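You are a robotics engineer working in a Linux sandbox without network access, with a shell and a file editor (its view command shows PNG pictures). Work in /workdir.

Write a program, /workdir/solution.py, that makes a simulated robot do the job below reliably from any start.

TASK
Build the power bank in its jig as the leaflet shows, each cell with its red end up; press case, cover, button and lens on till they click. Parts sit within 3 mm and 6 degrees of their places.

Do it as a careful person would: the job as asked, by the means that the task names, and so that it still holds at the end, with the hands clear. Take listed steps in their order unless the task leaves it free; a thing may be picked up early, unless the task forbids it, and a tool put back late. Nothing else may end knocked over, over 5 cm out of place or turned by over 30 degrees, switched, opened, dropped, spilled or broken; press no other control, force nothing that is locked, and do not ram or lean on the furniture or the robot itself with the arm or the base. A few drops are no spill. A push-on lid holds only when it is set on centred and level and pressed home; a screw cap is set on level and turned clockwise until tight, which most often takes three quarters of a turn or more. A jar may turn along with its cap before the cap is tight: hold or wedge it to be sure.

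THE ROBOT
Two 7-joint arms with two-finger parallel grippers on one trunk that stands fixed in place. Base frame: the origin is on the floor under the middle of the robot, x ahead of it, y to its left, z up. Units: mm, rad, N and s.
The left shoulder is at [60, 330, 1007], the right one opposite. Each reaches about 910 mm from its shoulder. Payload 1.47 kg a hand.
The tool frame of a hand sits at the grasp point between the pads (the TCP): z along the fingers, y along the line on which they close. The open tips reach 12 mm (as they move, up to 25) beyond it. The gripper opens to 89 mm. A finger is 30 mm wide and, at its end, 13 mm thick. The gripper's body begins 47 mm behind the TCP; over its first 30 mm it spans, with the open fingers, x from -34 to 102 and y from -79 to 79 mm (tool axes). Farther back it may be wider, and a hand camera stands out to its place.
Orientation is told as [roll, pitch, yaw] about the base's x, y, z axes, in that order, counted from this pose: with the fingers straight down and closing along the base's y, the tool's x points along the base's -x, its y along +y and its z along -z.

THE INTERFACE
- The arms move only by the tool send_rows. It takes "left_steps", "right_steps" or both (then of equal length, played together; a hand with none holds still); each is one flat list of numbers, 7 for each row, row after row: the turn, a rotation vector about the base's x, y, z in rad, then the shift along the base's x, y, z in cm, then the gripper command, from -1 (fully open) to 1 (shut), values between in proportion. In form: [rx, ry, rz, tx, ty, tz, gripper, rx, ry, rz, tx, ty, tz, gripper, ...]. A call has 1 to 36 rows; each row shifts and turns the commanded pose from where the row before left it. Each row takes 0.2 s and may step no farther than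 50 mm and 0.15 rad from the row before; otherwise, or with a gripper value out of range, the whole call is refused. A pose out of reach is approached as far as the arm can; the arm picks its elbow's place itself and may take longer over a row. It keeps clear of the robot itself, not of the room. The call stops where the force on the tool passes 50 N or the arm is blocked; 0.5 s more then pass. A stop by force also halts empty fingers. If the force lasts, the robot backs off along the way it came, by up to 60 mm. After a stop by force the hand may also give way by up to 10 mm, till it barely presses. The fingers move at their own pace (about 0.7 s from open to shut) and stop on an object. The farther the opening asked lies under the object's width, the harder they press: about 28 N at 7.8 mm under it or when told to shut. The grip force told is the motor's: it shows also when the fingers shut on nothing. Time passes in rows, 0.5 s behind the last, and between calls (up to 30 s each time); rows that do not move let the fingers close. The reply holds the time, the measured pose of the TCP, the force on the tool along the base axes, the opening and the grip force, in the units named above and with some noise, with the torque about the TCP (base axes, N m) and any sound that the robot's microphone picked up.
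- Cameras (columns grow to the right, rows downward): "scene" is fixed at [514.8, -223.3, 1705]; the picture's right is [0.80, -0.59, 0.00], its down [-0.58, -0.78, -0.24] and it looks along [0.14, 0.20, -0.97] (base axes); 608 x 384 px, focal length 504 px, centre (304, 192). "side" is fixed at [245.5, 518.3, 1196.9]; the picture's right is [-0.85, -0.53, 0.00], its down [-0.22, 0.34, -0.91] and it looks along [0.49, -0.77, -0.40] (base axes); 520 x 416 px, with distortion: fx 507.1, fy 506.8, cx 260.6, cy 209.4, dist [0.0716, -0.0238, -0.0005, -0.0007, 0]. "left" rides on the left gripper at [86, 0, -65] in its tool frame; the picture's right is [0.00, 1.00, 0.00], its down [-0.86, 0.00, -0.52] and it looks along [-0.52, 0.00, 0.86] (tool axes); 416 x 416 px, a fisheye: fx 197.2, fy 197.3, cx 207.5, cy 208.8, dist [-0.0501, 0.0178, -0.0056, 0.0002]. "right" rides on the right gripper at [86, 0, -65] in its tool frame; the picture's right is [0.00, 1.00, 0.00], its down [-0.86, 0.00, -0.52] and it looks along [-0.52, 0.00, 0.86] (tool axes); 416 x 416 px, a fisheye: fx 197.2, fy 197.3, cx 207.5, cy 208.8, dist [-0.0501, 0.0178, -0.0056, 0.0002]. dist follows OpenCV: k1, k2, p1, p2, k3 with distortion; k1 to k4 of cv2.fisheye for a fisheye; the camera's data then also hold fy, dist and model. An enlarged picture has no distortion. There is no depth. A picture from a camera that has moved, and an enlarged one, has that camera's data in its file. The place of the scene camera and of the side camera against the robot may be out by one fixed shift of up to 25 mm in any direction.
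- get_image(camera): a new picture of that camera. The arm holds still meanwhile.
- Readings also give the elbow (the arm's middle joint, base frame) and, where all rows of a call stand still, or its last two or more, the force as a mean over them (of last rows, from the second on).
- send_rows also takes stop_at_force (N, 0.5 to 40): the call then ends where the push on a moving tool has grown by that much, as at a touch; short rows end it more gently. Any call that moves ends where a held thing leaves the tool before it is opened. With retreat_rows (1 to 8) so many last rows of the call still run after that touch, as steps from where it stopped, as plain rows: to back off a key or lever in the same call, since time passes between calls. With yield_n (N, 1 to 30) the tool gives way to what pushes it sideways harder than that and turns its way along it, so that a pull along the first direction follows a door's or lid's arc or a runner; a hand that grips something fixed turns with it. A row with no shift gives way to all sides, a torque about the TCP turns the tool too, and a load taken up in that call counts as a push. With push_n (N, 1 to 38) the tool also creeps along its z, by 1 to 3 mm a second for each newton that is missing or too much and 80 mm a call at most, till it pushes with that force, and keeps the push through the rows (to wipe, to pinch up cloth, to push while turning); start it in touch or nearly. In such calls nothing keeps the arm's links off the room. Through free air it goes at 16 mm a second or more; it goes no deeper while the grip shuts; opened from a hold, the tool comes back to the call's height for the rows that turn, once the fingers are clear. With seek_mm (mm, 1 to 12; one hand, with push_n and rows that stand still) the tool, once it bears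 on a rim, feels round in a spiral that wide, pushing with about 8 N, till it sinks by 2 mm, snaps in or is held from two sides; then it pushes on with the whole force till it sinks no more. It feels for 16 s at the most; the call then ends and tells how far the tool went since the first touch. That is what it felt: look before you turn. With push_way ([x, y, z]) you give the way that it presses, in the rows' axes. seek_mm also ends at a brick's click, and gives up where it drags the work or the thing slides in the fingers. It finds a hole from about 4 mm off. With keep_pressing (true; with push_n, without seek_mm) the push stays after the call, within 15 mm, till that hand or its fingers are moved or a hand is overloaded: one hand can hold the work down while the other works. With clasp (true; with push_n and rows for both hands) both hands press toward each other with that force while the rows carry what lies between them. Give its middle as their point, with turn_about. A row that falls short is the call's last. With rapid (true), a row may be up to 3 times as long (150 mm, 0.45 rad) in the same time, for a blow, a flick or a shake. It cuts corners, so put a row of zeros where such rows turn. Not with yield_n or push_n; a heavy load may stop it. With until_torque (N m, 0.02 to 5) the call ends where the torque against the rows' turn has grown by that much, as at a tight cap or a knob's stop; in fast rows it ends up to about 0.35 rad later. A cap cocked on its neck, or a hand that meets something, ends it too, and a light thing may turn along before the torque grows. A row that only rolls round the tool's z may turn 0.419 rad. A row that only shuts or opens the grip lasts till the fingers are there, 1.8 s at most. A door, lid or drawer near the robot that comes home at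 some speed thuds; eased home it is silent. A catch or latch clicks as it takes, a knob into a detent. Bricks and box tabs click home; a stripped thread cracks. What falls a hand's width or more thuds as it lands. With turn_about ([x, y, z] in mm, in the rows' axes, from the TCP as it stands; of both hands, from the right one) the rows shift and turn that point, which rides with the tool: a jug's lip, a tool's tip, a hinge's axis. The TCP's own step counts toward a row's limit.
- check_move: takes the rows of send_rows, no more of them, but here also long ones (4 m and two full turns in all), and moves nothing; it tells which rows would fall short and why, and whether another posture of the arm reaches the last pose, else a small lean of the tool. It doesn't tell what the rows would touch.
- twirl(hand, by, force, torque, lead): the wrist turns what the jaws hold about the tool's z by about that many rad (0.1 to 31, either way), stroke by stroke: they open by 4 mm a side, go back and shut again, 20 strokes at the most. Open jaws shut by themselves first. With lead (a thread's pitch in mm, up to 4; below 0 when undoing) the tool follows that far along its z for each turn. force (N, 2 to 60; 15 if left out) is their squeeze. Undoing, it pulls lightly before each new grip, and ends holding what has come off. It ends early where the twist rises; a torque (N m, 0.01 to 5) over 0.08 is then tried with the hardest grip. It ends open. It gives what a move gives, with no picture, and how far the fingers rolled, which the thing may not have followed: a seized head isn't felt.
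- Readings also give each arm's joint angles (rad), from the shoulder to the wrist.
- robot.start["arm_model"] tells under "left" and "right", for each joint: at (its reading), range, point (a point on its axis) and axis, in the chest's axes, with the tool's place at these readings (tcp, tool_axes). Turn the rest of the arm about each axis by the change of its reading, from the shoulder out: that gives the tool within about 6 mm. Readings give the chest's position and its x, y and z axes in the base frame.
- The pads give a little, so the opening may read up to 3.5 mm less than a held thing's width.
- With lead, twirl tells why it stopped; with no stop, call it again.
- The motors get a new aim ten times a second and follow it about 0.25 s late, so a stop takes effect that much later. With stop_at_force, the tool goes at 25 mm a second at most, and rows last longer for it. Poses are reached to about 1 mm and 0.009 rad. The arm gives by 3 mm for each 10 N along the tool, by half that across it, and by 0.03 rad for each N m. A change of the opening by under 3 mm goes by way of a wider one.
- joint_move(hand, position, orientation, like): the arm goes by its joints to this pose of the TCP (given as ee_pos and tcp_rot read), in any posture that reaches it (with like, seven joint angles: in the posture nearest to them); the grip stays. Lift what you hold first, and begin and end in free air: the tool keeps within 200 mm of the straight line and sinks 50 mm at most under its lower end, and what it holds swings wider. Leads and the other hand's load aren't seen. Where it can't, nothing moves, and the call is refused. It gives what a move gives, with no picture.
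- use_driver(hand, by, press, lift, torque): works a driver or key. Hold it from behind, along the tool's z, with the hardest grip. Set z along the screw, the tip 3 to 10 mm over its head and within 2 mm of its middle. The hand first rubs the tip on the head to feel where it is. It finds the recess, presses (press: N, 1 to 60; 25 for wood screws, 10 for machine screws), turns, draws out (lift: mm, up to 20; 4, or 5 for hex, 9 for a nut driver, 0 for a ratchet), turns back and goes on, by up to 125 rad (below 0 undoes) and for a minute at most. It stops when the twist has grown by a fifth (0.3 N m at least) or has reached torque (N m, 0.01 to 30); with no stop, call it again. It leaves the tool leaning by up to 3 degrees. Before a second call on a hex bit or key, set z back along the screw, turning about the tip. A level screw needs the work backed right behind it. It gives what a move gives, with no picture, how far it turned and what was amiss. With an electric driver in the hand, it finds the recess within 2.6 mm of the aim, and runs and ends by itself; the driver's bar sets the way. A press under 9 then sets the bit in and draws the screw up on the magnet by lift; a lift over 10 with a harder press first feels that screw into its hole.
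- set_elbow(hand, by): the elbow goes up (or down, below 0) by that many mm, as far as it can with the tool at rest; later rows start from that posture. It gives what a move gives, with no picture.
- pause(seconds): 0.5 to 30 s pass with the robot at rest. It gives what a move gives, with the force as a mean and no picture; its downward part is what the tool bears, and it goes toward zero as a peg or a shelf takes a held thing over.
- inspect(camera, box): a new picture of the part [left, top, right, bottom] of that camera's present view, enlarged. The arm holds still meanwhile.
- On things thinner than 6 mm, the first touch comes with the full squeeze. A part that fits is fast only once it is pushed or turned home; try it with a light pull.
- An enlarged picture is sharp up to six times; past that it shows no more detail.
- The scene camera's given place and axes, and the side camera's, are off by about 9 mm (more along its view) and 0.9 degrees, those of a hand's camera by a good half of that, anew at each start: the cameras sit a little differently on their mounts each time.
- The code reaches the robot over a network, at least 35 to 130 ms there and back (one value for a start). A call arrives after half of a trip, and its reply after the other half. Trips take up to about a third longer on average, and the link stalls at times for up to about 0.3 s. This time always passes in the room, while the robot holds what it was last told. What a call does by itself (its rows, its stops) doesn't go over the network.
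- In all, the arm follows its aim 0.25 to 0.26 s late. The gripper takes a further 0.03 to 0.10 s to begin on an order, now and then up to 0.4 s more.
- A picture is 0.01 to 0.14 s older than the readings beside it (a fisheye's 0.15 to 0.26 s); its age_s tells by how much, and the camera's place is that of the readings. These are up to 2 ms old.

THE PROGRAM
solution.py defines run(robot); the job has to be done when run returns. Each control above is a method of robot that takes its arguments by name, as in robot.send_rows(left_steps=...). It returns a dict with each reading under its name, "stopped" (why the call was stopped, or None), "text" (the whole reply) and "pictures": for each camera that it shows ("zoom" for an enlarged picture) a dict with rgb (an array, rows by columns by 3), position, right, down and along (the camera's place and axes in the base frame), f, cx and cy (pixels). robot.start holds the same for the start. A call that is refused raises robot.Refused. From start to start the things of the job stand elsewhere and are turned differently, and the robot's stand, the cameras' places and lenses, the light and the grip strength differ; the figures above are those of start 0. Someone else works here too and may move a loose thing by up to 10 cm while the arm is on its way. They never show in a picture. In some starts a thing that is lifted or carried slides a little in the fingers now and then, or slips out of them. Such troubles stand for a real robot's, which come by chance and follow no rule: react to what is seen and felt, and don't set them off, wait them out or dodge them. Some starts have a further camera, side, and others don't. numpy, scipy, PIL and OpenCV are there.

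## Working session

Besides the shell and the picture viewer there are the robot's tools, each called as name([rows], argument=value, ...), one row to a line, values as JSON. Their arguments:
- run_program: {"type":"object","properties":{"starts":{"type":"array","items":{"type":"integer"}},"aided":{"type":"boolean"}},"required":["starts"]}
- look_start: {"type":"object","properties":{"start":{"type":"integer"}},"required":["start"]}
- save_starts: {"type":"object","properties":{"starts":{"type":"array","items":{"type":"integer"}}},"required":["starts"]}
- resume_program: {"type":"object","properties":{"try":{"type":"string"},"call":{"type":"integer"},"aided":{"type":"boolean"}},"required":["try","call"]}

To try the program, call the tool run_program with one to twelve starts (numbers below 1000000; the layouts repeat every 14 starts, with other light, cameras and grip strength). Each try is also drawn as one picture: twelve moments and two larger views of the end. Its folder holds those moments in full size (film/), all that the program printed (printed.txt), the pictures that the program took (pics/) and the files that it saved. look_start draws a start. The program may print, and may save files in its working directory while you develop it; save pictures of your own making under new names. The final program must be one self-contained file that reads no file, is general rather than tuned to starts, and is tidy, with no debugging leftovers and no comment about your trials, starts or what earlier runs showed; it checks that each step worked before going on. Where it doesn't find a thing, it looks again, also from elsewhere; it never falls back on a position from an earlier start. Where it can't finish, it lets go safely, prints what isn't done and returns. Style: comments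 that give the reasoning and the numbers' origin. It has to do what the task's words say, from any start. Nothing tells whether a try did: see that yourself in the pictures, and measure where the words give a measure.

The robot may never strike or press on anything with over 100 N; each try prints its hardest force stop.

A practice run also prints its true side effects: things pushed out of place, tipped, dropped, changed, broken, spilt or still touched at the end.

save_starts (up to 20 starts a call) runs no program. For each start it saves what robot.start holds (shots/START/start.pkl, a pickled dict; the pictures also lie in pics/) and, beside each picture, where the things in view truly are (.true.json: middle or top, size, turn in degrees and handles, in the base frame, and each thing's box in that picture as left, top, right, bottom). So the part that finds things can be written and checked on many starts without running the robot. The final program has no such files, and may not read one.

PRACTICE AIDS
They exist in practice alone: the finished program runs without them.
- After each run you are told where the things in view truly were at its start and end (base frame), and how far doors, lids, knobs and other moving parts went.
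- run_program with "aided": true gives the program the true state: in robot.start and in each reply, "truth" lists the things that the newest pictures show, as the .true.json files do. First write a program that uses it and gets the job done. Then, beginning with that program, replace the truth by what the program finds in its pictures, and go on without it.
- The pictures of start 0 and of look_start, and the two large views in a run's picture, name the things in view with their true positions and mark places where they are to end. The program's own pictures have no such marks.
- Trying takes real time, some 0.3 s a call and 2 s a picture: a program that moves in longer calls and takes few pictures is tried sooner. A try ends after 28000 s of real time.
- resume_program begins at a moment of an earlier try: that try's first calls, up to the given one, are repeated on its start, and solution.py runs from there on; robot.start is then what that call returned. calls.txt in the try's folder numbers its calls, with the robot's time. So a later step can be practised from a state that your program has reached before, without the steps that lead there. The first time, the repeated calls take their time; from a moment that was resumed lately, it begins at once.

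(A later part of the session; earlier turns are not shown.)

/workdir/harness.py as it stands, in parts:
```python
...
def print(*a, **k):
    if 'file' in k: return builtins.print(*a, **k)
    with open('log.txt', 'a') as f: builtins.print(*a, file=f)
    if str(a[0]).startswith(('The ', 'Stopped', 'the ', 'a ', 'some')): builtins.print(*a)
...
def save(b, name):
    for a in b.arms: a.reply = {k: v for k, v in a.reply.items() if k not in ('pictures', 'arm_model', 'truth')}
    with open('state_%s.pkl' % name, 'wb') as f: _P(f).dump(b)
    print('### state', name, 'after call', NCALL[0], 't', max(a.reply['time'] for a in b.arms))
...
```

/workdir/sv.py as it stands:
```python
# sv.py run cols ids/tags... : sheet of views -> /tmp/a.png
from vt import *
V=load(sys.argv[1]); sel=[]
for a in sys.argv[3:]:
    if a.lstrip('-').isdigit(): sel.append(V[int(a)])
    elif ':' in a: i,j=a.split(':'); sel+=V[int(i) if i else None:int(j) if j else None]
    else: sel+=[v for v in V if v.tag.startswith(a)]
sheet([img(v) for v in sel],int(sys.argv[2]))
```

```bash
cd /workdir; ls runs | tail -12; grep -n '' runs/035_start45/log.txt | sed -n '/== 2 /,$p' | cut -c1-230 | head -150
```

```text
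034_start43
034_start44
035_start45
035_start46
035_start47
035_start48
035_start49
035_start50
035_start51
035_start52
035_start53
035_start54
18:== 2 cell  call 114 t 202 view 27
19:  plan Seat right cost 0.0 w 18.3 depth 9 pitch 0 at [0. 0. 0.] tilt 0 682.34 -185.15 805.50|r0.0 p0.0 y0.0 -> 603.19 -85.63 815.68|r0.0 p0.0 y-0.0
20:  closed 18.0 17.7 [ 0.6 -0.2 -0.4] off [ 0.08 -0.24  0.61]
21:  in hand q 1.00 [ 0.   -0.2   0.14] [ 0. -0. -0.] 18.0 17.7
22:  set (0, 0) release 9.7 at [-0.46  0.17  9.66] [0.1 0.3 0.4] True
23:  check True [-0.33  0.6   0.1 ] [-0. -0. -0.] z over mat 78.7
24:   at 602.85 -85.11 815.68|r-0.0 p0.0 y-0.0 [-0.33  0.52  0.  ]
25:== 3 cell  call 136 t 234 view 30
26:  plan Seat right cost 0.0 w 18.3 depth 9 pitch 0 at [0. 0. 0.] tilt 0 675.02 -135.71 805.56|r0.0 p0.0 y0.0 -> 603.18 -107.13 815.68|r0.0 p0.0 y-0.0
27:  closed 18.0 16.7 [0.1 0.5 0. ] off [0.03 0.08 0.47]
28:  in hand q 1.00 [-0.   -0.09  0.17] [-0. -0. -0.] 18.0 16.9
29:  set (0, 0) release 10.0 at [ 0.73 -0.07 10.03] [-1.   0.6 -0.4] True
30:  check True [0.4  0.05 0.1 ] [-0. -0. -0.] z over mat 78.7
31:   at 603.65 -107.11 815.68|r-0.0 p-0.0 y-0.0 [0.47 0.02 0.  ]
32:== 4 cell  call 156 t 261 view 33
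33:  plan Seat right cost 0.0 w 18.3 depth 9 pitch 0 at [0. 0. 0.] tilt 0 667.68 -86.26 805.55|r0.0 p0.0 y0.0 -> 603.18 -128.63 815.68|r0.0 p0.0 y-0.0
34:  closed 17.9 16.3 [-0.2  0.2  0.4] off [ 0.92 -0.07 -0.16]
35:  in hand q 1.00 [ 0.   -0.24 -0.11] [0. 0. 0.] 17.9 16.7
36:  set (0, 0) release 10.3 at [-0.29 -0.14 10.38] [-0.1 -0.7 -0.9] True
37:  check True [ 0.26  0.22 -0.02] [-0.  0.  0.] z over mat 78.6
38:   at 603.45 -128.41 815.68|r-0.0 p0.0 y-0.0 [0.27 0.22 0.  ]
39:== 5 cell  call 173 t 288 view 36
40:  plan Seat right cost 0.0 w 18.3 depth 9 pitch 0 at [0. 0. 0.] tilt 0 660.36 -36.89 805.67|r0.0 p0.0 y0.0 -> 603.17 -150.13 815.68|r0.0 p0.0 y-0.0
41:  closed 18.4 17.0 [-0.2  0.4  0. ] off [ 0.19 -0.62  0.25]
42:  in hand q 1.00 [-0.   -0.16  0.13] [0. 0. 0.] 18.4 16.8
43:  set (0, 0) release 10.2 at [-0.11 -0.23 10.71] [0.  0.5 0.1] True
44:  check True [ 0.3  -0.41 -0.07] [ 0.  0. -0.] z over mat 78.5
45:   at 603.50 -150.59 815.68|r0.0 p0.0 y-0.0 [ 0.33 -0.46 -0.  ]
46:== 6 cell  call 193 t 315 view 39
47:  plan Seat right cost 0.0 w 18.3 depth 9 pitch 0 at [0. 0. 0.] tilt 0 729.78 -178.08 805.59|r0.0 p0.0 y0.0 -> 581.69 -85.62 815.68|r0.0 p0.0 y-0.0
48:  closed 18.1 16.7 [-0.2 -0.5  0.6] off [-0.1   0.51  0.31]
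49:the right arm INJECTED DROP of cell at row 5, [ 680. -147.  907.]; trying again
50:  rod 0.00 [581.69 -85.62   0.  ] [0. 0. 1.]
51:  rod 0.75 [ 656.6  -182.89    4.23] [-0.03 -1.    0.01]
52:  rod 0.83 [ 655.26 -182.65    9.84] [-0.02 -1.   -0.01]
53:  plan Rest right cost 54.0 w 18.3 depth 4 pitch -20 at [28.  0.  0.] tilt 29 655.26 -182.65 746.92|r20.0 p0.8 y-91.1 -> 574.25 -303.52 769.58|r0.0 p-90.0 y-60.0
54:  closed 17.8 23.5 [ 0.5 -0.2  0.2] off [ 0.21 -0.02  1.71]
55:  rod 0.00 [ 574.81 -303.03    0.  ] [0. 0. 1.]
56:  examine front 0.83 1.00 574.51 -304.43 801.58|r-0.0 p0.0 y0.0 views [49, 50, 51]
57:  rod -0.13 [ 573.55 -304.21   62.64] [-0.09  0.03  1.  ]
58:  examine front 0.93 1.00 574.58 -304.33 801.89|r-0.0 p0.0 y0.0 views [52, 53, 54]
59:  plan Seat right cost 0.0 w 18.3 depth 9 pitch 0 at [0. 0. 0.] tilt 0 574.58 -304.33 801.89|r-0.0 p0.0 y0.0 -> 581.69 -85.62 815.68|r0.0 p0.0 y-0.0
60:  closed 18.0 17.4 [-0.9  0.5  0.7] off [-0.11 -0.33  1.4 ]
61:  in hand q 1.00 [-0.   -0.27  0.16] [ 0.  0. -0.] 18.0 17.4
62:  set (0, 0) release 9.1 at [-0.13 -0.08  9.29] [ 0.   0.  -0.3] True
63:  check True [ 0.08  0.32 -0.03] [-0.  0.  0.] z over mat 78.6
64:   at 581.79 -85.29 815.68|r-0.0 p0.0 y-0.0 [0.1  0.33 0.  ]
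65:== 7 cell  call 284 t 495 view 58
66:  plan Seat right cost 0.0 w 18.3 depth 9 pitch 0 at [0. 0. 0.] tilt 0 722.46 -128.67 805.55|r0.0 p0.0 y0.0 -> 581.68 -107.12 815.68|r0.0 p0.0 y-0.0
67:  closed 17.9 17.3 [-0.3 -0.3  0.1] off [-0.35 -0.06  0.96]
68:  in hand q 1.00 [-0.   -0.04  0.37] [-0.  0.  0.] 17.9 16.9
69:  set (0, 0) release 9.7 at [-0.53 -0.65  9.15] [ 0.4 -0.5 -0.9] True
70:  check True [ 0.11 -0.72 -0.02] [-0.  0.  0.] z over mat 78.6
71:   at 581.81 -107.85 815.68|r-0.0 p0.0 y-0.0 [ 0.13 -0.72 -0.  ]
72:== 8 cell  call 302 t 520 view 61
73:  plan Seat right cost 0.0 w 18.3 depth 9 pitch 0 at [0. 0. 0.] tilt 0 715.12 -79.24 805.65|r0.0 p0.0 y0.0 -> 581.68 -128.62 815.68|r0.0 p0.0 y-0.0
74:  closed 18.5 16.8 [0.5 0.  0.8] off [0.44 0.03 0.61]
75:the right arm INJECTED DROP of cell at row 1, [715. -79. 867.]; trying again
76:  rod 0.00 [ 581.68 -128.62    0.  ] [0. 0. 1.]
77:  rod 0.91 [ 712.19 -106.29   25.48] [-0.1  -0.99  0.04]
78:  rod 0.93 [ 712.27 -105.63   26.91] [-0.09 -0.99  0.04]
79:  plan Rest right cost 24.0 w 18.3 depth 7 pitch -20 at [8. 0. 0.] tilt 18 712.27 -105.63 763.99|r0.0 p-2.1 y-95.4 -> 574.25 -303.52 769.58|r0.0 p-90.0 y-60.0
80:  closed 18.2 24.0 [-0.2  0.3  0.3] off [-0.31 -0.54 -0.08]
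81:  rod 0.00 [ 575.01 -304.39    0.  ] [0. 0. 1.]
82:  examine front 0.85 1.00 574.34 -303.40 800.92|r0.0 p0.0 y-0.0 views [72, 73, 74]
83:  rod -0.14 [ 573.39 -303.24   63.63] [-0.09  0.04  0.99]
84:  examine front 0.93 1.00 574.27 -303.47 802.63|r-0.0 p0.0 y-0.0 views [75, 76, 77]
85:  plan Seat right cost 0.0 w 18.3 depth 9 pitch 0 at [0. 0. 0.] tilt 0 574.27 -303.47 802.63|r-0.0 p0.0 y-0.0 -> 581.68 -128.62 815.68|r0.0 p0.0 y-0.0
86:  closed 17.8 16.9 [-0.2 -0.3 -0.5] off [-0.68 -0.1  -0.57]
87:  in hand q 1.00 [0.   0.56 0.03] [-0.01 -0.    0.  ] 17.8 17.3
88:  set (0, 0) release 10.9 at [ 0.01  0.44 10.53] [ 0.1 -1.   0.3] True
89:  check True [0.3  0.83 0.09] [-0. -0. -0.] z over mat 78.7
90:   at 582.02 -127.85 815.68|r-0.0 p-0.0 y-0.0 [0.34 0.77 0.  ]
91:== 9 cell  call 396 t 705 view 81
92:  plan Seat right cost 6.0 w 18.3 depth 9 pitch 6 at [0. 0. 0.] tilt 6 707.78 -29.84 805.64|r0.0 p0.0 y0.0 -> 581.67 -150.12 815.68|r0.0 p0.0 y-0.0
93:  closed 18.5 16.3 [ 0.7 -0.8 -0.1] off [ 0.39 -0.    0.19]
94:the right arm INJECTED DROP of cell at row 8, [ 608. -127.  908.]; trying again
95:  rod 0.55 [ 554.95 -125.68   25.77] [ 0.74 -0.07  0.67]
96:  rod 0.61 [ 555.08 -126.93   25.7 ] [ 0.75 -0.06  0.66]
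97:  plan Rest right cost 31.0 w 18.3 depth 7 pitch -30 at [-2.  0.  0.] tilt 12 555.08 -126.93 765.51|r0.0 p-41.6 y-4.5 -> 574.25 -303.52 769.58|r0.0 p-90.0 y0.0
98:a finger landed before it got round the cell; trying again
99:  rod 0.62 [ 555.65 -126.26   27.32] [ 0.72 -0.05  0.69]
100:  rod 0.63 [ 555.  -126.6   25.2] [ 0.75 -0.06  0.66]
101:  plan Rest right cost 51.0 w 18.3 depth 7 pitch -40 at [-22.   0.   0.] tilt 1 555.00 -126.60 765.30|r0.0 p-41.0 y-4.3 -> 574.25 -303.52 769.58|r0.0 p-90.0 y0.0
102:a finger landed before it got round the cell; trying again
103:  rod 0.61 [ 555.99 -126.1    27.39] [ 0.73 -0.04  0.69]
104:  rod 0.60 [ 555.4  -126.55   25.78] [ 0.75 -0.04  0.66]
105:  plan Rest right cost 31.0 w 18.3 depth 7 pitch -30 at [-2.  0.  0.] tilt 11 555.40 -126.55 765.46|r0.0 p-41.5 y-3.4 -> 574.25 -303.52 769.58|r0.0 p-90.0 y0.0
106:a finger landed before it got round the cell; trying again
107:  rod 0.61 [ 555.04 -126.12   26.75] [ 0.72 -0.04  0.69]
108:  rod 0.60 [ 555.35 -126.04   25.43] [ 0.73 -0.05  0.68]
109:  plan Rest right cost 21.0 w 18.3 depth 7 pitch 10 at [-22.   0.   0.] tilt 53 555.35 -126.04 765.86|r0.0 p-42.7 y-4.1 -> 574.25 -303.52 746.23|r0.0 p0.0 y0.0
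110:a finger landed before it got round the cell; trying again
111:   [call 503 t=970.9 send_rows] heard: thud {'heard': 'thud'}
112:  rod 0.60 [ 554.92 -126.07   26.74] [ 0.72 -0.04  0.7 ]
113:  rod 0.61 [ 555.21 -126.6    26.72] [ 0.74 -0.05  0.67]
114:  plan Rest right cost 6.0 w 18.3 depth 7 pitch 0 at [-12.   0.   0.] tilt 42 555.21 -126.60 765.75|r0.0 p-42.4 y-3.7 -> 574.25 -303.52 746.23|r0.0 p0.0 y0.0
115:a finger landed before it got round the cell; trying again
116:  rod 0.59 [ 555.19 -125.99   26.49] [ 0.74 -0.03  0.67]
117:  rod 0.61 [ 555.34 -126.34   25.48] [ 0.76 -0.04  0.65]
118:  plan Rest left cost 56.0 w 18.3 depth 4 pitch 30 at [-12.   0.   0.] tilt 20 555.34 -126.34 765.26|r20.0 p-40.9 y-2.7 -> 574.25 -303.52 746.23|r0.0 p0.0 y120.0
119:  closed 17.9 23.1 [1.4 0.6 0.4] off [-0.34  0.01  0.52]
120:  rod 0.69 [ 575.5  -304.48    2.12] [-0.48  0.87  0.07]
121:  rod 0.74 [ 575.36 -304.55    3.53] [-0.48  0.87  0.07]
122:  plan Rest right cost 24.0 w 18.3 depth 7 pitch -20 at [8. 0. 0.] tilt 16 575.36 -304.55 748.60|r0.0 p-4.2 y118.7 -> 574.25 -303.52 769.58|r-0.0 p-90.0 y120.0
123:  closed 17.8 22.0 [-1.2 -0.1  2.8] off [ 0.43 -0.36  0.75]
124:  rod 0.00 [ 574.05 -304.09    0.  ] [0. 0. 1.]
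125:  examine front 0.86 1.00 574.10 -303.74 801.37|r0.0 p0.0 y0.0 views [124, 125, 126]
126:  rod -0.16 [ 574.12 -303.45   54.11] [0.03 0.1  0.99]
127:  examine front 0.94 1.00 574.10 -303.77 801.84|r-0.0 p0.0 y-0.0 views [127, 128, 129]
128:  plan Seat right cost 0.0 w 18.3 depth 9 pitch 0 at [0. 0. 0.] tilt 0 574.10 -303.77 801.84|r-0.0 p0.0 y-0.0 -> 581.67 -150.12 815.68|r0.0 p0.0 y-0.0
129:  closed 17.9 17.3 [0.  0.5 0.6] off [ 1.01  0.78 -0.16]
130:  in hand q 0.98 [-0.03  0.27  3.86] [-0.   -0.03  0.  ] 17.9 17.8
131:  set (0, 0) release 14.3 at [ 0.05  0.56 44.85] [-0.4  0.4  4.8] False
132:  in hand q 0.94 [-0.01 -0.    1.1 ] [-0.   -0.02 -0.  ] 17.9 17.8
133:  set (0, 0) release 15.4 at [ 1.04  0.26 45.94] [-0.3  0.1  0.9] False
134:  in hand q 0.94 [-0.01 -0.01 -0.02] [-0.   -0.03 -0.  ] 17.9 16.6
135:  set (0.9, 0) release 15.3 at [ 1.14  0.84 46.22] [0.2 1.  0.2] False
136:  in hand q 0.96 [-0.01 -0.01  0.04] [ 0.   -0.02 -0.  ] 17.9 17.4
137:  set (-0.9, 0) release 15.4 at [ 0.63  0.03 45.96] [-0.2  0.2 -1.3] False
138:  in hand q 0.96 [-0.01 -0.02 -0.03] [ 0.   -0.03  0.  ] 17.9 17.1
139:  set (0, 0.9) release 15.4 at [ 0.53  0.31 46.13] [0.6 0.4 0.2] False
140:  in hand q 0.96 [-0.01  0.03 -0.05] [ 0.   -0.02 -0.  ] 17.9 17.4
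141:  set (0, -0.9) release 15.3 at [-0.49  0.53 45.88] [-0.4  0.4 -0.9] False
142:  in hand q 0.96 [-0.01 -0.02  0.09] [-0.   -0.03 -0.  ] 17.9 16.8
143:  set (1.2, 1.2) release 15.4 at [ 0.31  0.01 45.97] [-0.2  0.6 -0.6] False
144:  in hand q 0.96 [-0.01  0.   -0.03] [-0.   -0.03 -0.  ] 17.9 17.6
145:  set (1.2, -1.2) release 15.4 at [ 0.4   0.6  46.04] [0.8 0.3 0.2] False
146:  in hand q 0.94 [-0.01 -0.01  0.11] [ 0.   -0.03  0.  ] 17.9 16.6
147:  set (-1.2, 1.2) release 15.5 at [ 0.89  0.39 45.75] [0.  0.7 0.2] False
148:  in hand q 0.94 [-0.01  0.01 -0.01] [ 0.   -0.03 -0.  ] 17.9 16.8
149:  set (-1.2, -1.2) release 15.5 at [ 0.28  0.3  45.64] [ 0.3  0.6 -0.1] False
150:the cell would not go into its place; trying again
151:  in hand q 0.96 [-0.01 -0.01  0.  ] [ 0.   -0.03  0.  ] 17.9 17.3
152:  set (0, 0) release -3.0 at [1.54 0.43 1.67] [0.9 0.5 0.1] False
153:  rod 0.00 [ 575.65 -303.36    0.  ] [0. 0. 1.]
154:  examine front 0.84 1.00 581.34 -299.95 801.88|r0.0 p0.0 y0.0 views [142, 143, 144]
155:  rod -0.14 [ 581.29 -299.12   59.93] [0.03 0.09 1.  ]
156:  examine front 0.94 1.00 581.35 -300.03 801.84|r-0.0 p0.0 y0.0 views [145, 146, 147]
157:  plan Seat right cost 0.0 w 18.3 depth 9 pitch 0 at [0. 0. 0.] tilt 0 581.35 -300.03 801.84|r-0.0 p0.0 y0.0 -> 581.67 -150.12 815.68|r0.0 p0.0 y-0.0
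158:  closed 18.1 16.7 [ 0.4 -0.6  0.2] off [ 0.12 -0.26  0.03]
159:  in hand q 1.00 [-0.01 -0.24  1.44] [-0.  0. -0.] 18.1 16.8
160:  set (0, 0) release 11.7 at [-0.16  0.67 43.85] [-0.8  0.  -0.4] False
161:  in hand q 1.00 [-0.    0.02  0.84] [-0.  0. -0.] 18.1 16.9
162:  set (0, 0) release 12.5 at [ 0.83  0.07 44.69] [-0.7  1.   0.9] False
163:  in hand q 1.00 [ 0.    0.02 -0.03] [-0.  0. -0.] 18.1 16.5
164:  set (0.9, 0) release 12.5 at [ 0.61 -0.03 44.66] [-1.2  0.   1.6] False
165:  in hand q 1.00 [ 0. -0.  0.] [-0. -0. -0.] 18.1 17.3
166:  set (-0.9, 0) release 12.5 at [ 0.51  0.47 44.56] [0.1 1.1 1.5] False
167:  in hand q 1.00 [0.   0.01 0.08] [-0. -0.  0.] 18.1 17.0
```

```bash
cd /workdir; python3 sv.py 35.45 4 84 85 86 87 88 89 108 109 110 111 132 133; python3 -c "
from PIL import Image; print(Image.open('/tmp/a.png').size)"
```

```text
(1664, 1248)
```

View /tmp/a.png

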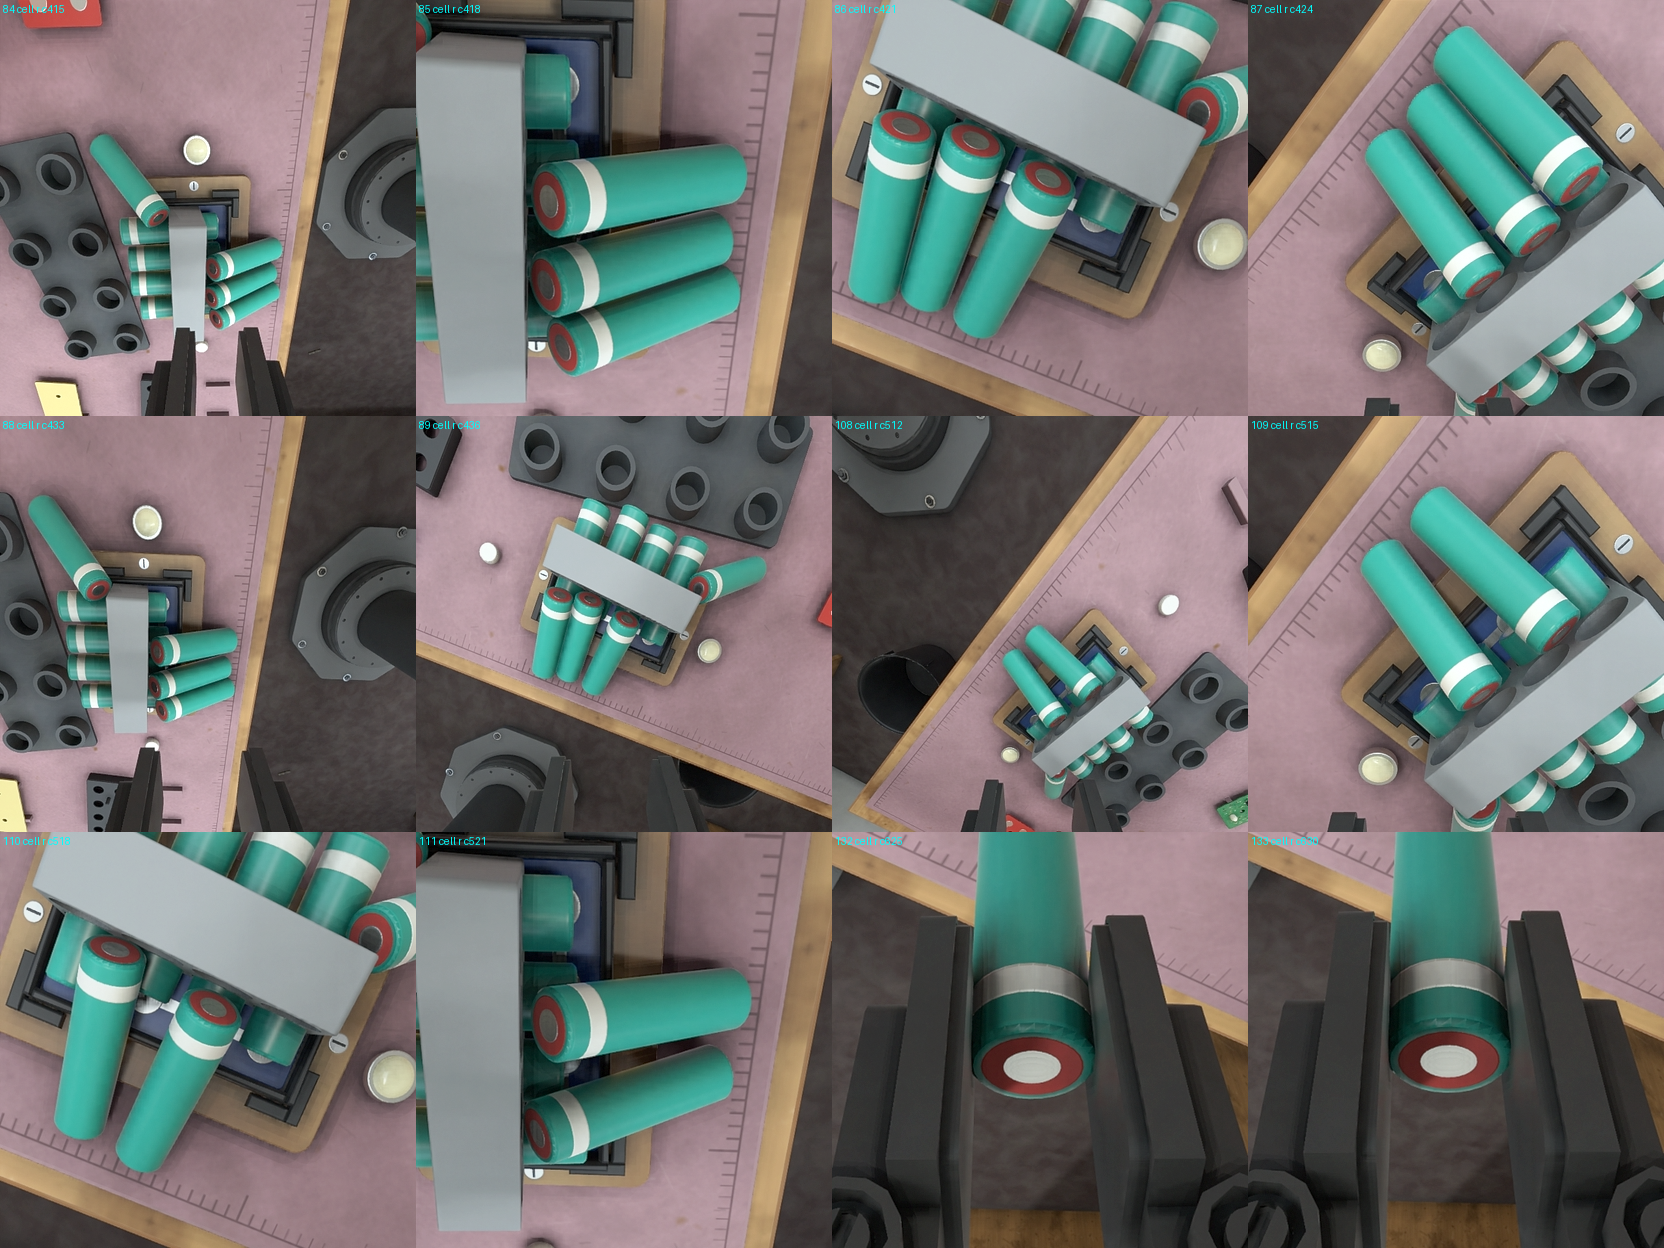

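```bash
cd /workdir; for d in runs/02[7-9]_* runs/03*; do [ -f $d/log.txt ] && grep -H -E 'left the|leaves|slipped|held' $d/log.txt | cut -c1-220; done | head -70
```

```text
runs/027_start11/log.txt:   [call 412 t=655.8 send_rows] stopped in row 7 (right hand): the held thing left the tool; the commanded pose is now the measured one {}
runs/027_start11/log.txt:the right arm stopped in row 7 (right hand): the held thing left the tool; the commanded pose is now the measured one; trying again
runs/027_start11/log.txt:   [call 489 t=811.6 send_rows] stopped in row 3 (right hand): the held thing left the tool; the commanded pose is now the measured one {}
runs/027_start11/log.txt:the right arm stopped in row 3 (right hand): the held thing left the tool; the commanded pose is now the measured one; trying again
runs/027_start14/log.txt:   [call 210 t=366.0 send_rows] heard: thud / stopped in row 12 (right hand): the held thing left the tool; the commanded pose is now the measured one {'heard': 'thud'}
runs/027_start14/log.txt:the right arm stopped in row 12 (right hand): the held thing left the tool; the commanded pose is now the measured one; trying again
runs/027_start15/log.txt:   [call 458 t=787.6 send_rows] stopped in row 1 (right hand): the held thing left the tool; the commanded pose is now the measured one {}
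runs/027_start17/log.txt:   [call 121 t=232.0 send_rows] stopped in row 6 (right hand): the held thing left the tool; the commanded pose is now the measured one {}
runs/027_start17/log.txt:the right arm stopped in row 6 (right hand): the held thing left the tool; the commanded pose is now the measured one; trying again
runs/027_start17/log.txt:   [call 439 t=733.7 send_rows] stopped in row 15 (right hand): the held thing left the tool; the commanded pose is now the measured one {}
runs/027_start17/log.txt:the right arm stopped in row 15 (right hand): the held thing left the tool; the commanded pose is now the measured one; trying again
runs/027_start2/log.txt:   [call 403 t=651.4 send_rows] stopped in row 8 (right hand): the held thing left the tool; the commanded pose is now the measured one {}
runs/027_start2/log.txt:the right arm stopped in row 8 (right hand): the held thing left the tool; the commanded pose is now the measured one; trying again
runs/027_start9/log.txt:   [call 297 t=486.2 send_rows] stopped in row 4 (left hand): the held thing left the tool; the commanded pose is now the measured one {}
runs/027_start9/log.txt:the left arm stopped in row 4 (left hand): the held thing left the tool; the commanded pose is now the measured one; trying again
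runs/027_start9/log.txt:   [call 504 t=819.7 send_rows] stopped in row 1 (right hand): the held thing left the tool; the commanded pose is now the measured one {}
runs/028_start15/log.txt:   [call 97 t=294.0 send_rows] stopped in row 3 (right hand): the held thing left the tool; the commanded pose is now the measured one {}
runs/028_start15/log.txt:   MISS the right arm stopped in row 3 (right hand): the held thing left the tool; the commanded pose is now the measured one
runs/028_start15/log.txt:   [call 197 t=441.3 send_rows] stopped in row 1 (right hand): the held thing left the tool; the commanded pose is now the measured one {}
runs/028_start15/log.txt:   MISS the right arm stopped in row 1 (right hand): the held thing left the tool; the commanded pose is now the measured one
runs/030_start31/log.txt:   [call 101 t=211.6 send_rows] stopped in row 7 (right hand): the held thing left the tool; the commanded pose is now the measured one {}
runs/030_start31/log.txt:the right arm stopped in row 7 (right hand): the held thing left the tool; the commanded pose is now the measured one; trying again
runs/033_start37/log.txt:   [call 462 t=1027.8 send_rows] stopped in row 8 (left hand): the held thing left the tool; the commanded pose is now the measured one {}
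runs/033_start37/log.txt:the left arm stopped in row 8 (left hand): the held thing left the tool; the commanded pose is now the measured one; trying again
runs/033_start38/log.txt:the power board slipped out of the fingers; trying again
runs/034_start40/log.txt:   [call 241 t=407.4 send_rows] stopped in row 6 (right hand): the held thing left the tool; the commanded pose is now the measured one {}
runs/034_start40/log.txt:the right arm stopped in row 6 (right hand): the held thing left the tool; the commanded pose is now the measured one; trying again
runs/034_start41/log.txt:   [call 281 t=629.8 send_rows] stopped in row 7 (right hand): the held thing left the tool; the commanded pose is now the measured one {}
runs/034_start41/log.txt:the right arm stopped in row 7 (right hand): the held thing left the tool; the commanded pose is now the measured one; trying again
runs/034_start44/log.txt:   [call 459 t=968.0 send_rows] stopped in row 4 (left hand): the held thing left the tool; the commanded pose is now the measured one {}
runs/034_start44/log.txt:the left arm stopped in row 4 (left hand): the held thing left the tool; the commanded pose is now the measured one; trying again
runs/035_start47/log.txt:   [call 216 t=440.4 send_rows] stopped in row 6 (right hand): the held thing left the tool; the commanded pose is now the measured one {}
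runs/035_start47/log.txt:the right arm stopped in row 6 (right hand): the held thing left the tool; the commanded pose is now the measured one; trying again
runs/035_start48/log.txt:   [call 359 t=627.8 send_rows] heard: thud / stopped in row 11 (left hand): the held thing left the tool; the commanded pose is now the measured one {'heard': 'thud'}
runs/035_start48/log.txt:the left arm stopped in row 11 (left hand): the held thing left the tool; the commanded pose is now the measured one; trying again
runs/035_start50/log.txt:   [call 106 t=193.6 send_rows] stopped in row 8 (left hand): the held thing left the tool; the commanded pose is now the measured one {}
runs/035_start50/log.txt:the left arm stopped in row 8 (left hand): the held thing left the tool; the commanded pose is now the measured one; trying again
runs/035_start50/log.txt:   [call 568 t=1201.8 send_rows] stopped in row 13 (right hand): the held thing left the tool; the commanded pose is now the measured one {}
runs/035_start50/log.txt:the right arm stopped in row 13 (right hand): the held thing left the tool; the commanded pose is now the measured one; trying again
runs/035_start50/log.txt:   [call 807 t=1653.6 send_rows] stopped in row 7 (right hand): the held thing left the tool; the commanded pose is now the measured one {}
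runs/035_start50/log.txt:the right arm stopped in row 7 (right hand): the held thing left the tool; the commanded pose is now the measured one; trying again
runs/035_start52/log.txt:   [call 211 t=442.2 send_rows] stopped in row 7 (right hand): the held thing left the tool; the commanded pose is now the measured one {}
runs/035_start52/log.txt:the right arm stopped in row 7 (right hand): the held thing left the tool; the commanded pose is now the measured one; trying again
runs/035_start53/log.txt:   [call 80 t=158.3 send_rows] stopped in row 7 (left hand): the held thing left the tool; the commanded pose is now the measured one {}
runs/035_start53/log.txt:the left arm stopped in row 7 (left hand): the held thing left the tool; the commanded pose is now the measured one; trying again
runs/035_start53/log.txt:   [call 280 t=506.4 send_rows] stopped in row 6 (right hand): the held thing left the tool; the commanded pose is now the measured one {}
runs/035_start53/log.txt:the right arm stopped in row 6 (right hand): the held thing left the tool; the commanded pose is now the measured one; trying again
```

```bash
cd /workdir; grep -n '' runs/035_start53/log.txt | cut -c1-200 | grep -n -E -A12 'INJECTED|held' | cut -d: -f2- | head -90
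```

```text
7:   [call 80 t=158.3 send_rows] stopped in row 7 (left hand): the held thing left the tool; the commanded pose is now the measured one {}
8:the left arm stopped in row 7 (left hand): the held thing left the tool; the commanded pose is now the measured one; trying again
  examine front 0.85 1.00 563.34 63.30 746.13|r0.1 p0.2 y105.8 views [21, 22, 23]
  examine front 0.89 1.00 563.22 63.44 746.93|r0.1 p-0.1 y105.8 views [24, 25, 26]
  plan Seat left cost 30 w 45 depth 4.0 pitch -20 at [0. 0. 0.] tilt 20 563.22 63.44 746.93|r0.1 p-0.1 y105.8 -> 591.53 -118.01 751.01|r0.0 p0.0 y90.1
  closed 44.6 6.3 [ 0.7  0.7 -0.2] off [ 0.29  0.25 -0.44]
  in hand q 0.99 [ 0.52 -0.39  0.36] [ 0.    0.37 -0.17] 44.6 6.8
  set (0, 0) release 12.0 at [ 0.32 -0.1  12.58] [ 0.   0.  -0.1] True
  check True [-0.22 -0.33  0.31] [-0.19  0.37 -0.46] z over mat 13.5
   at 591.88 -118.31 751.15|r-0.0 p0.3 y89.6 [ 0.34 -0.3   0.14]
== 1 grey cell spacer  call 119 t 261 view 30
  plan Seat right cost 0 w 46 depth 10 pitch 0 at [0. 0. 0.] tilt 0 565.24 -304.70 759.63|r-0.0 p-0.0 y91.4 -> 591.53 -118.01 773.21|r0.0 p0.0 y90.1
  closed 45.4 13.7 [ 0.4  0.  -0.8] off [-0.25 -0.46 -0.63]
  in hand q 0.94 [ 0.22 -0.09  0.58] [ 0.27  0.12 -0.05] 45.4 13.3
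--
62:the right arm INJECTED DROP of cell at row 8, [ 581. -108.  908.]; trying again
  rod 0.09 [ 579.78 -113.72   81.14] [-0.06  0.38 -0.92]
  examine front 0.84 1.00 571.62 -107.63 837.64|r-0.0 p0.0 y-0.0 views [50, 51, 52]
  rod 0.04 [ 572.23 -106.24   44.31] [ 0.15  0.22 -0.96]
  examine front 0.93 0.84 571.34 -107.81 838.41|r0.0 p0.0 y0.0 views [53, 54, 55]
  plan Seat right cost 0.0 w 18.3 depth 9 pitch 0 at [0. 0. 0.] tilt 0 571.34 -107.81 838.41|r0.0 p0.0 y0.0 -> 580.97 -108.31 816.41|r0.0 p0.0 y0.1
  closed 18.0 16.4 [-0.9  0.2  1.5] off [-0.88  0.99  0.82]
69:   [call 280 t=506.4 send_rows] stopped in row 6 (right hand): the held thing left the tool; the commanded pose is now the measured one {}
70:the right arm stopped in row 6 (right hand): the held thing left the tool; the commanded pose is now the measured one; trying again
  rod 0.00 [ 580.97 -108.31    0.  ] [0. 0. 1.]
  examine front 0.64 0.79 592.70 -110.66 834.53|r0.0 p0.0 y-0.0 views [57, 58, 59]
  rod 0.00 [ 592.7  -110.66    0.  ] [0. 0. 1.]
  examine front 0.75 0.84 592.75 -110.74 834.69|r0.0 p0.0 y-0.0 views [60, 61, 62]
  plan Seat right cost 0.0 w 18.3 depth 9 pitch 0 at [0. 0. 0.] tilt 0 592.75 -110.74 834.69|r0.0 p0.0 y-0.0 -> 580.97 -108.31 816.41|r0.0 p0.0 y0.1
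  closed 18.9 16.9 [-0.4  0.   0.6] off [-0.97 -0.6  -1.46]
  in hand q 0.54 [-0.01  0.67  0.61] [ 0.   -0.01  0.  ] 18.3 16.4
  set (0, 0) release 12.3 at [ 0.07 -0.27 20.87] [0.5 0.3 0.1] False
  in hand q 0.52 [-0.01  0.06  0.45] [ 0.01 -0.    0.  ] 18.3 16.2
  set (0, 0) release 12.7 at [ 0.55  0.07 21.12] [0.7 0.2 0. ] False
  in hand q 0.48 [-0.01  0.02 -0.12] [ 0.   -0.01  0.  ] 18.3 15.9
  set (0.9, 0) release 12.6 at [ 0.25  0.35 20.9 ] [ 0.8 -0.8  0.6] False
```

```bash
cd /workdir; sed -n '60,125p' runs/035_start53/log.txt | cut -c1-200; python3 sv.py 35.53 4 50 51 53 54 56 57 58 59 60 61 62 64
```

```text
  plan Seat right cost 0.0 w 18.3 depth 9 pitch 0 at [0. 0. 0.] tilt 0 721.94 -129.75 806.26|r0.0 p0.0 y0.0 -> 580.97 -108.31 816.41|r0.0 p0.0 y0.1
  closed 18.1 17.0 [0.3 0.3 0.2] off [-0.39  0.02  0.52]
the right arm INJECTED DROP of cell at row 8, [ 581. -108.  908.]; trying again
  rod 0.09 [ 579.78 -113.72   81.14] [-0.06  0.38 -0.92]
  examine front 0.84 1.00 571.62 -107.63 837.64|r-0.0 p0.0 y-0.0 views [50, 51, 52]
  rod 0.04 [ 572.23 -106.24   44.31] [ 0.15  0.22 -0.96]
  examine front 0.93 0.84 571.34 -107.81 838.41|r0.0 p0.0 y0.0 views [53, 54, 55]
  plan Seat right cost 0.0 w 18.3 depth 9 pitch 0 at [0. 0. 0.] tilt 0 571.34 -107.81 838.41|r0.0 p0.0 y0.0 -> 580.97 -108.31 816.41|r0.0 p0.0 y0.1
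  closed 18.0 16.4 [-0.9  0.2  1.5] off [-0.88  0.99  0.82]
   [call 280 t=506.4 send_rows] stopped in row 6 (right hand): the held thing left the tool; the commanded pose is now the measured one {}
the right arm stopped in row 6 (right hand): the held thing left the tool; the commanded pose is now the measured one; trying again
  rod 0.00 [ 580.97 -108.31    0.  ] [0. 0. 1.]
  examine front 0.64 0.79 592.70 -110.66 834.53|r0.0 p0.0 y-0.0 views [57, 58, 59]
  rod 0.00 [ 592.7  -110.66    0.  ] [0. 0. 1.]
  examine front 0.75 0.84 592.75 -110.74 834.69|r0.0 p0.0 y-0.0 views [60, 61, 62]
  plan Seat right cost 0.0 w 18.3 depth 9 pitch 0 at [0. 0. 0.] tilt 0 592.75 -110.74 834.69|r0.0 p0.0 y-0.0 -> 580.97 -108.31 816.41|r0.0 p0.0 y0.1
  closed 18.9 16.9 [-0.4  0.   0.6] off [-0.97 -0.6  -1.46]
  in hand q 0.54 [-0.01  0.67  0.61] [ 0.   -0.01  0.  ] 18.3 16.4
  set (0, 0) release 12.3 at [ 0.07 -0.27 20.87] [0.5 0.3 0.1] False
  in hand q 0.52 [-0.01  0.06  0.45] [ 0.01 -0.    0.  ] 18.3 16.2
  set (0, 0) release 12.7 at [ 0.55  0.07 21.12] [0.7 0.2 0. ] False
  in hand q 0.48 [-0.01  0.02 -0.12] [ 0.   -0.01  0.  ] 18.3 15.9
  set (0.9, 0) release 12.6 at [ 0.25  0.35 20.9 ] [ 0.8 -0.8  0.6] False
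  in hand q 0.46 [-0.01  0.    0.05] [ 0.   -0.01  0.  ] 18.3 16.0
  set (-0.9, 0) release 12.7 at [-0.14  0.95 13.15] [-1.6 -0.5  0.1] True
   [call 333 t=592.2 send_rows] heard: thud {'heard': 'thud'}
  check False [0. 0. 0.] [0. 0. 0.] z over mat 78.6
  rod 0.00 [ 580.97 -108.31    0.  ] [0. 0. 1.]
Stopped: the cell was not found. Not done: cell, black cell spacer, red contact plate, insulating plate, power board, orange case, top cover, button, lens.
The hand could not be taken clear: the left arm fell short by 8 mm.
```

View /tmp/a.png

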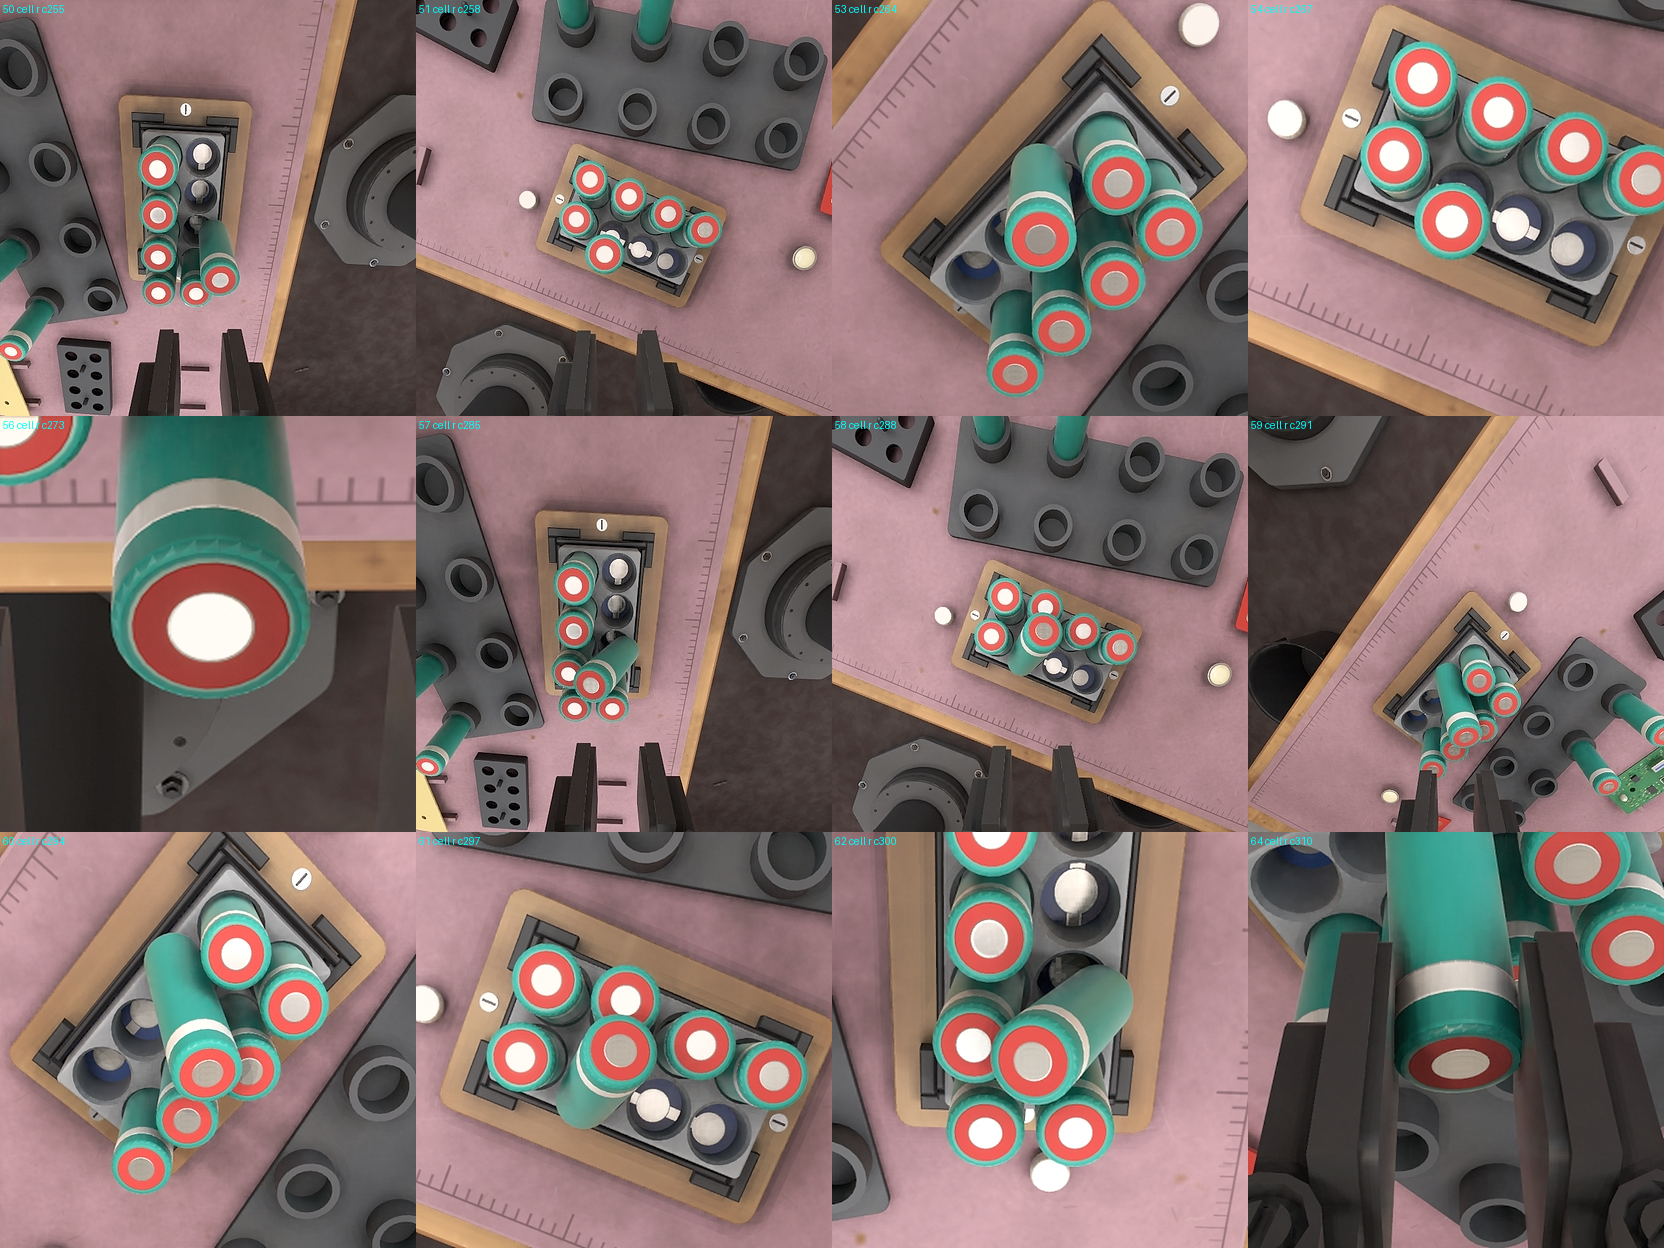

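```bash
cd /workdir; for s in 47 49 52; do echo "--- $s"; grep -n -A40 -E 'INJECTED DROP of (black|button)' runs/035_start$s/log.txt | cut -c1-190 | head -30; done
```

```text
--- 47
96:the left arm INJECTED DROP of black cell spacer at row 7, [615. -44. 857.]; trying again
97-  examine front 0.36 0.18 592.68 -116.68 818.35|r3.3 p-0.2 y90.7 views [75, 76, 77]
98-  examine front 0.31 0.14 590.13 -139.86 815.78|r-12.0 p-2.6 y90.8 views [75, 76, 77]
99-  examine FALLEN 0.25 0.22 592.95 -120.35 828.49|r-9.8 p-5.1 y90.8 views [75, 76, 77]
100-  examine front 0.24 0.15 597.36 -55.91 774.69|r-0.8 p7.4 y22.6 views [75, 76, 77]
101-  examine front 0.38 0.25 694.31 -181.68 740.54|r-1.6 p-3.7 y93.4 views [79, 80, 81]
102-  examine front 0.38 0.17 723.25 -183.87 747.06|r-3.2 p-18.5 y99.9 views [79, 80, 81]
103-  examine FALLEN 0.39 0.26 728.42 -181.65 748.71|r24.6 p-9.4 y97.6 views [79, 80, 81]
104-  examine FALLEN 0.38 0.26 692.63 -183.14 747.01|r-22.3 p-7.6 y93.2 views [79, 80, 81]
105-  examine front 0.25 0.14 478.21 -12.12 739.29|r15.9 p7.7 y89.7 views [82, 83, 84]
106-  examine front 0.25 0.12 478.72 41.13 738.55|r18.6 p-0.7 y90.0 views [82, 83, 84]
107-  examine FALLEN 0.29 0.14 477.11 -35.93 737.82|r2.3 p-26.1 y91.3 views [82, 83, 84]
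108-  examine front 0.21 0.04 478.41 5.22 767.58|r-12.1 p0.2 y89.9 views [82, 83, 84]
109-  examine front 0.35 0.24 719.44 -69.91 738.55|r0.8 p0.2 y93.7 views [88, 89, 90]
110-  examine front 0.44 0.29 802.23 -145.40 749.19|r-4.7 p2.7 y104.3 views [88, 89, 90]
111-  examine front 0.35 0.25 687.52 -71.76 738.78|r0.1 p0.8 y93.6 views [88, 89, 90]
112-  examine front 0.35 0.26 687.63 -72.24 740.08|r-0.8 p1.1 y93.6 views [88, 89, 90]
113-  examine front 0.32 0.14 590.03 -116.07 818.82|r-9.0 p0.3 y90.0 views [92, 93, 94]
114-  examine front 0.29 0.17 590.06 -96.96 816.54|r-6.4 p0.8 y89.7 views [92, 93, 94]
115-  examine front 0.28 0.12 591.87 -50.49 774.52|r-24.7 p11.5 y32.7 views [92, 93, 94]
116-  examine front 0.27 0.30 604.89 -63.68 754.35|r-25.1 p2.3 y68.0 views [92, 93, 94]
117-  examine front 0.36 0.21 687.63 -71.83 741.46|r0.3 p2.7 y93.8 views [99, 100, 101]
118-  examine front 0.36 0.23 718.06 -70.26 743.04|r-0.0 p3.7 y93.2 views [99, 100, 101]
119-  examine front 0.32 0.21 695.92 -120.93 834.76|r1.0 p-9.0 y93.3 views [99, 100, 101]
120-  examine front 0.35 0.21 716.31 -69.95 747.92|r-3.8 p9.6 y91.1 views [99, 100, 101]
121-Stopped: the black cell spacer was not found. Not done: black cell spacer, red contact plate, insulating plate, power board, orange case, top cover, button, lens.
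--- 49
128:the left arm INJECTED DROP of black cell spacer at row 8, [611. -65. 858.]; trying again
129-  examine front 0.35 0.19 592.74 -116.33 816.78|r7.5 p0.2 y90.5 views [127, 128, 129]
130-  examine front 0.29 0.13 591.31 -138.27 818.30|r-0.5 p0.3 y89.8 views [127, 128, 129]
131-  examine FALLEN 0.20 0.27 592.58 -117.85 822.68|r-2.7 p-3.6 y89.4 views [127, 128, 129]
132-  examine front 0.35 0.24 711.86 -49.35 738.39|r2.5 p-0.8 y103.8 views [131, 132, 133]
133-  examine front 0.37 0.24 680.40 -56.56 740.33|r-0.9 p1.5 y102.6 views [131, 132, 133]
134-  examine FALLEN 0.35 0.27 717.51 -48.55 740.51|r27.9 p0.3 y103.6 views [131, 132, 133]
135-  examine front 0.29 0.19 699.18 -96.21 830.26|r2.2 p12.2 y104.1 views [131, 132, 133]
136-  examine front 0.25 0.13 479.10 123.65 738.84|r22.9 p-3.2 y90.1 views [134, 135, 136]
137-  examine front 0.24 0.12 478.96 58.34 737.10|r21.9 p-0.2 y90.1 views [134, 135, 136]
138-  examine front 0.24 0.13 478.96 58.31 737.64|r21.9 p-0.7 y90.0 views [134, 135, 136]
139-  examine FALLEN 0.23 0.12 477.51 115.33 732.90|r8.0 p5.6 y89.9 views [134, 135, 136]
140-  examine front 0.36 0.26 735.95 -155.05 739.32|r4.8 p1.0 y102.5 views [138, 139, 140]
141-  examine front 0.39 0.18 728.43 -180.19 732.10|r-7.1 p16.0 y9.6 views [138, 139, 140]
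142-  examine front 0.35 0.25 704.25 -162.62 740.97|r-3.1 p-2.0 y102.9 views [138, 139, 140]
143-  examine FALLEN 0.36 0.29 740.45 -156.20 740.77|r23.8 p-11.1 y107.4 views [138, 139, 140]
144-  examine front 0.29 0.17 822.27 -35.48 748.56|r13.4 p7.0 y72.7 views [143, 144, 145]
145-  examine front 0.30 0.10 812.67 -74.14 742.60|r-1.4 p-18.5 y77.9 views [143, 144, 145]
146-  examine FALLEN 0.41 0.38 821.43 -56.56 745.34|r17.4 p-1.8 y77.9 views [143, 144, 145]
147-Stopped: the black cell spacer was not found. Not done: black cell spacer, red contact plate, insulating plate, power board, orange case, top cover, button, lens.
--- 52
146:the right arm INJECTED DROP of button at row 6, [558. -86. 879.]; trying again
147-Stopped: the button was not found. Not done: button, lens.
```

```bash
cd /workdir; python3 sv.py 35.47 3 75 76 77 92 93 94; cp /tmp/a.png /tmp/b.png; python3 sv.py 35.49 3 127 128 129 130 137 141; python3 - <<E
from PIL import Image
a=Image.open('/tmp/b.png');b=Image.open('/tmp/a.png');c=Image.new('RGB',(a.width,a.height+b.height));c.paste(a,(0,0));c.paste(b,(0,a.height));c.save('/tmp/a.png')
E
```

```text
(no output)
```

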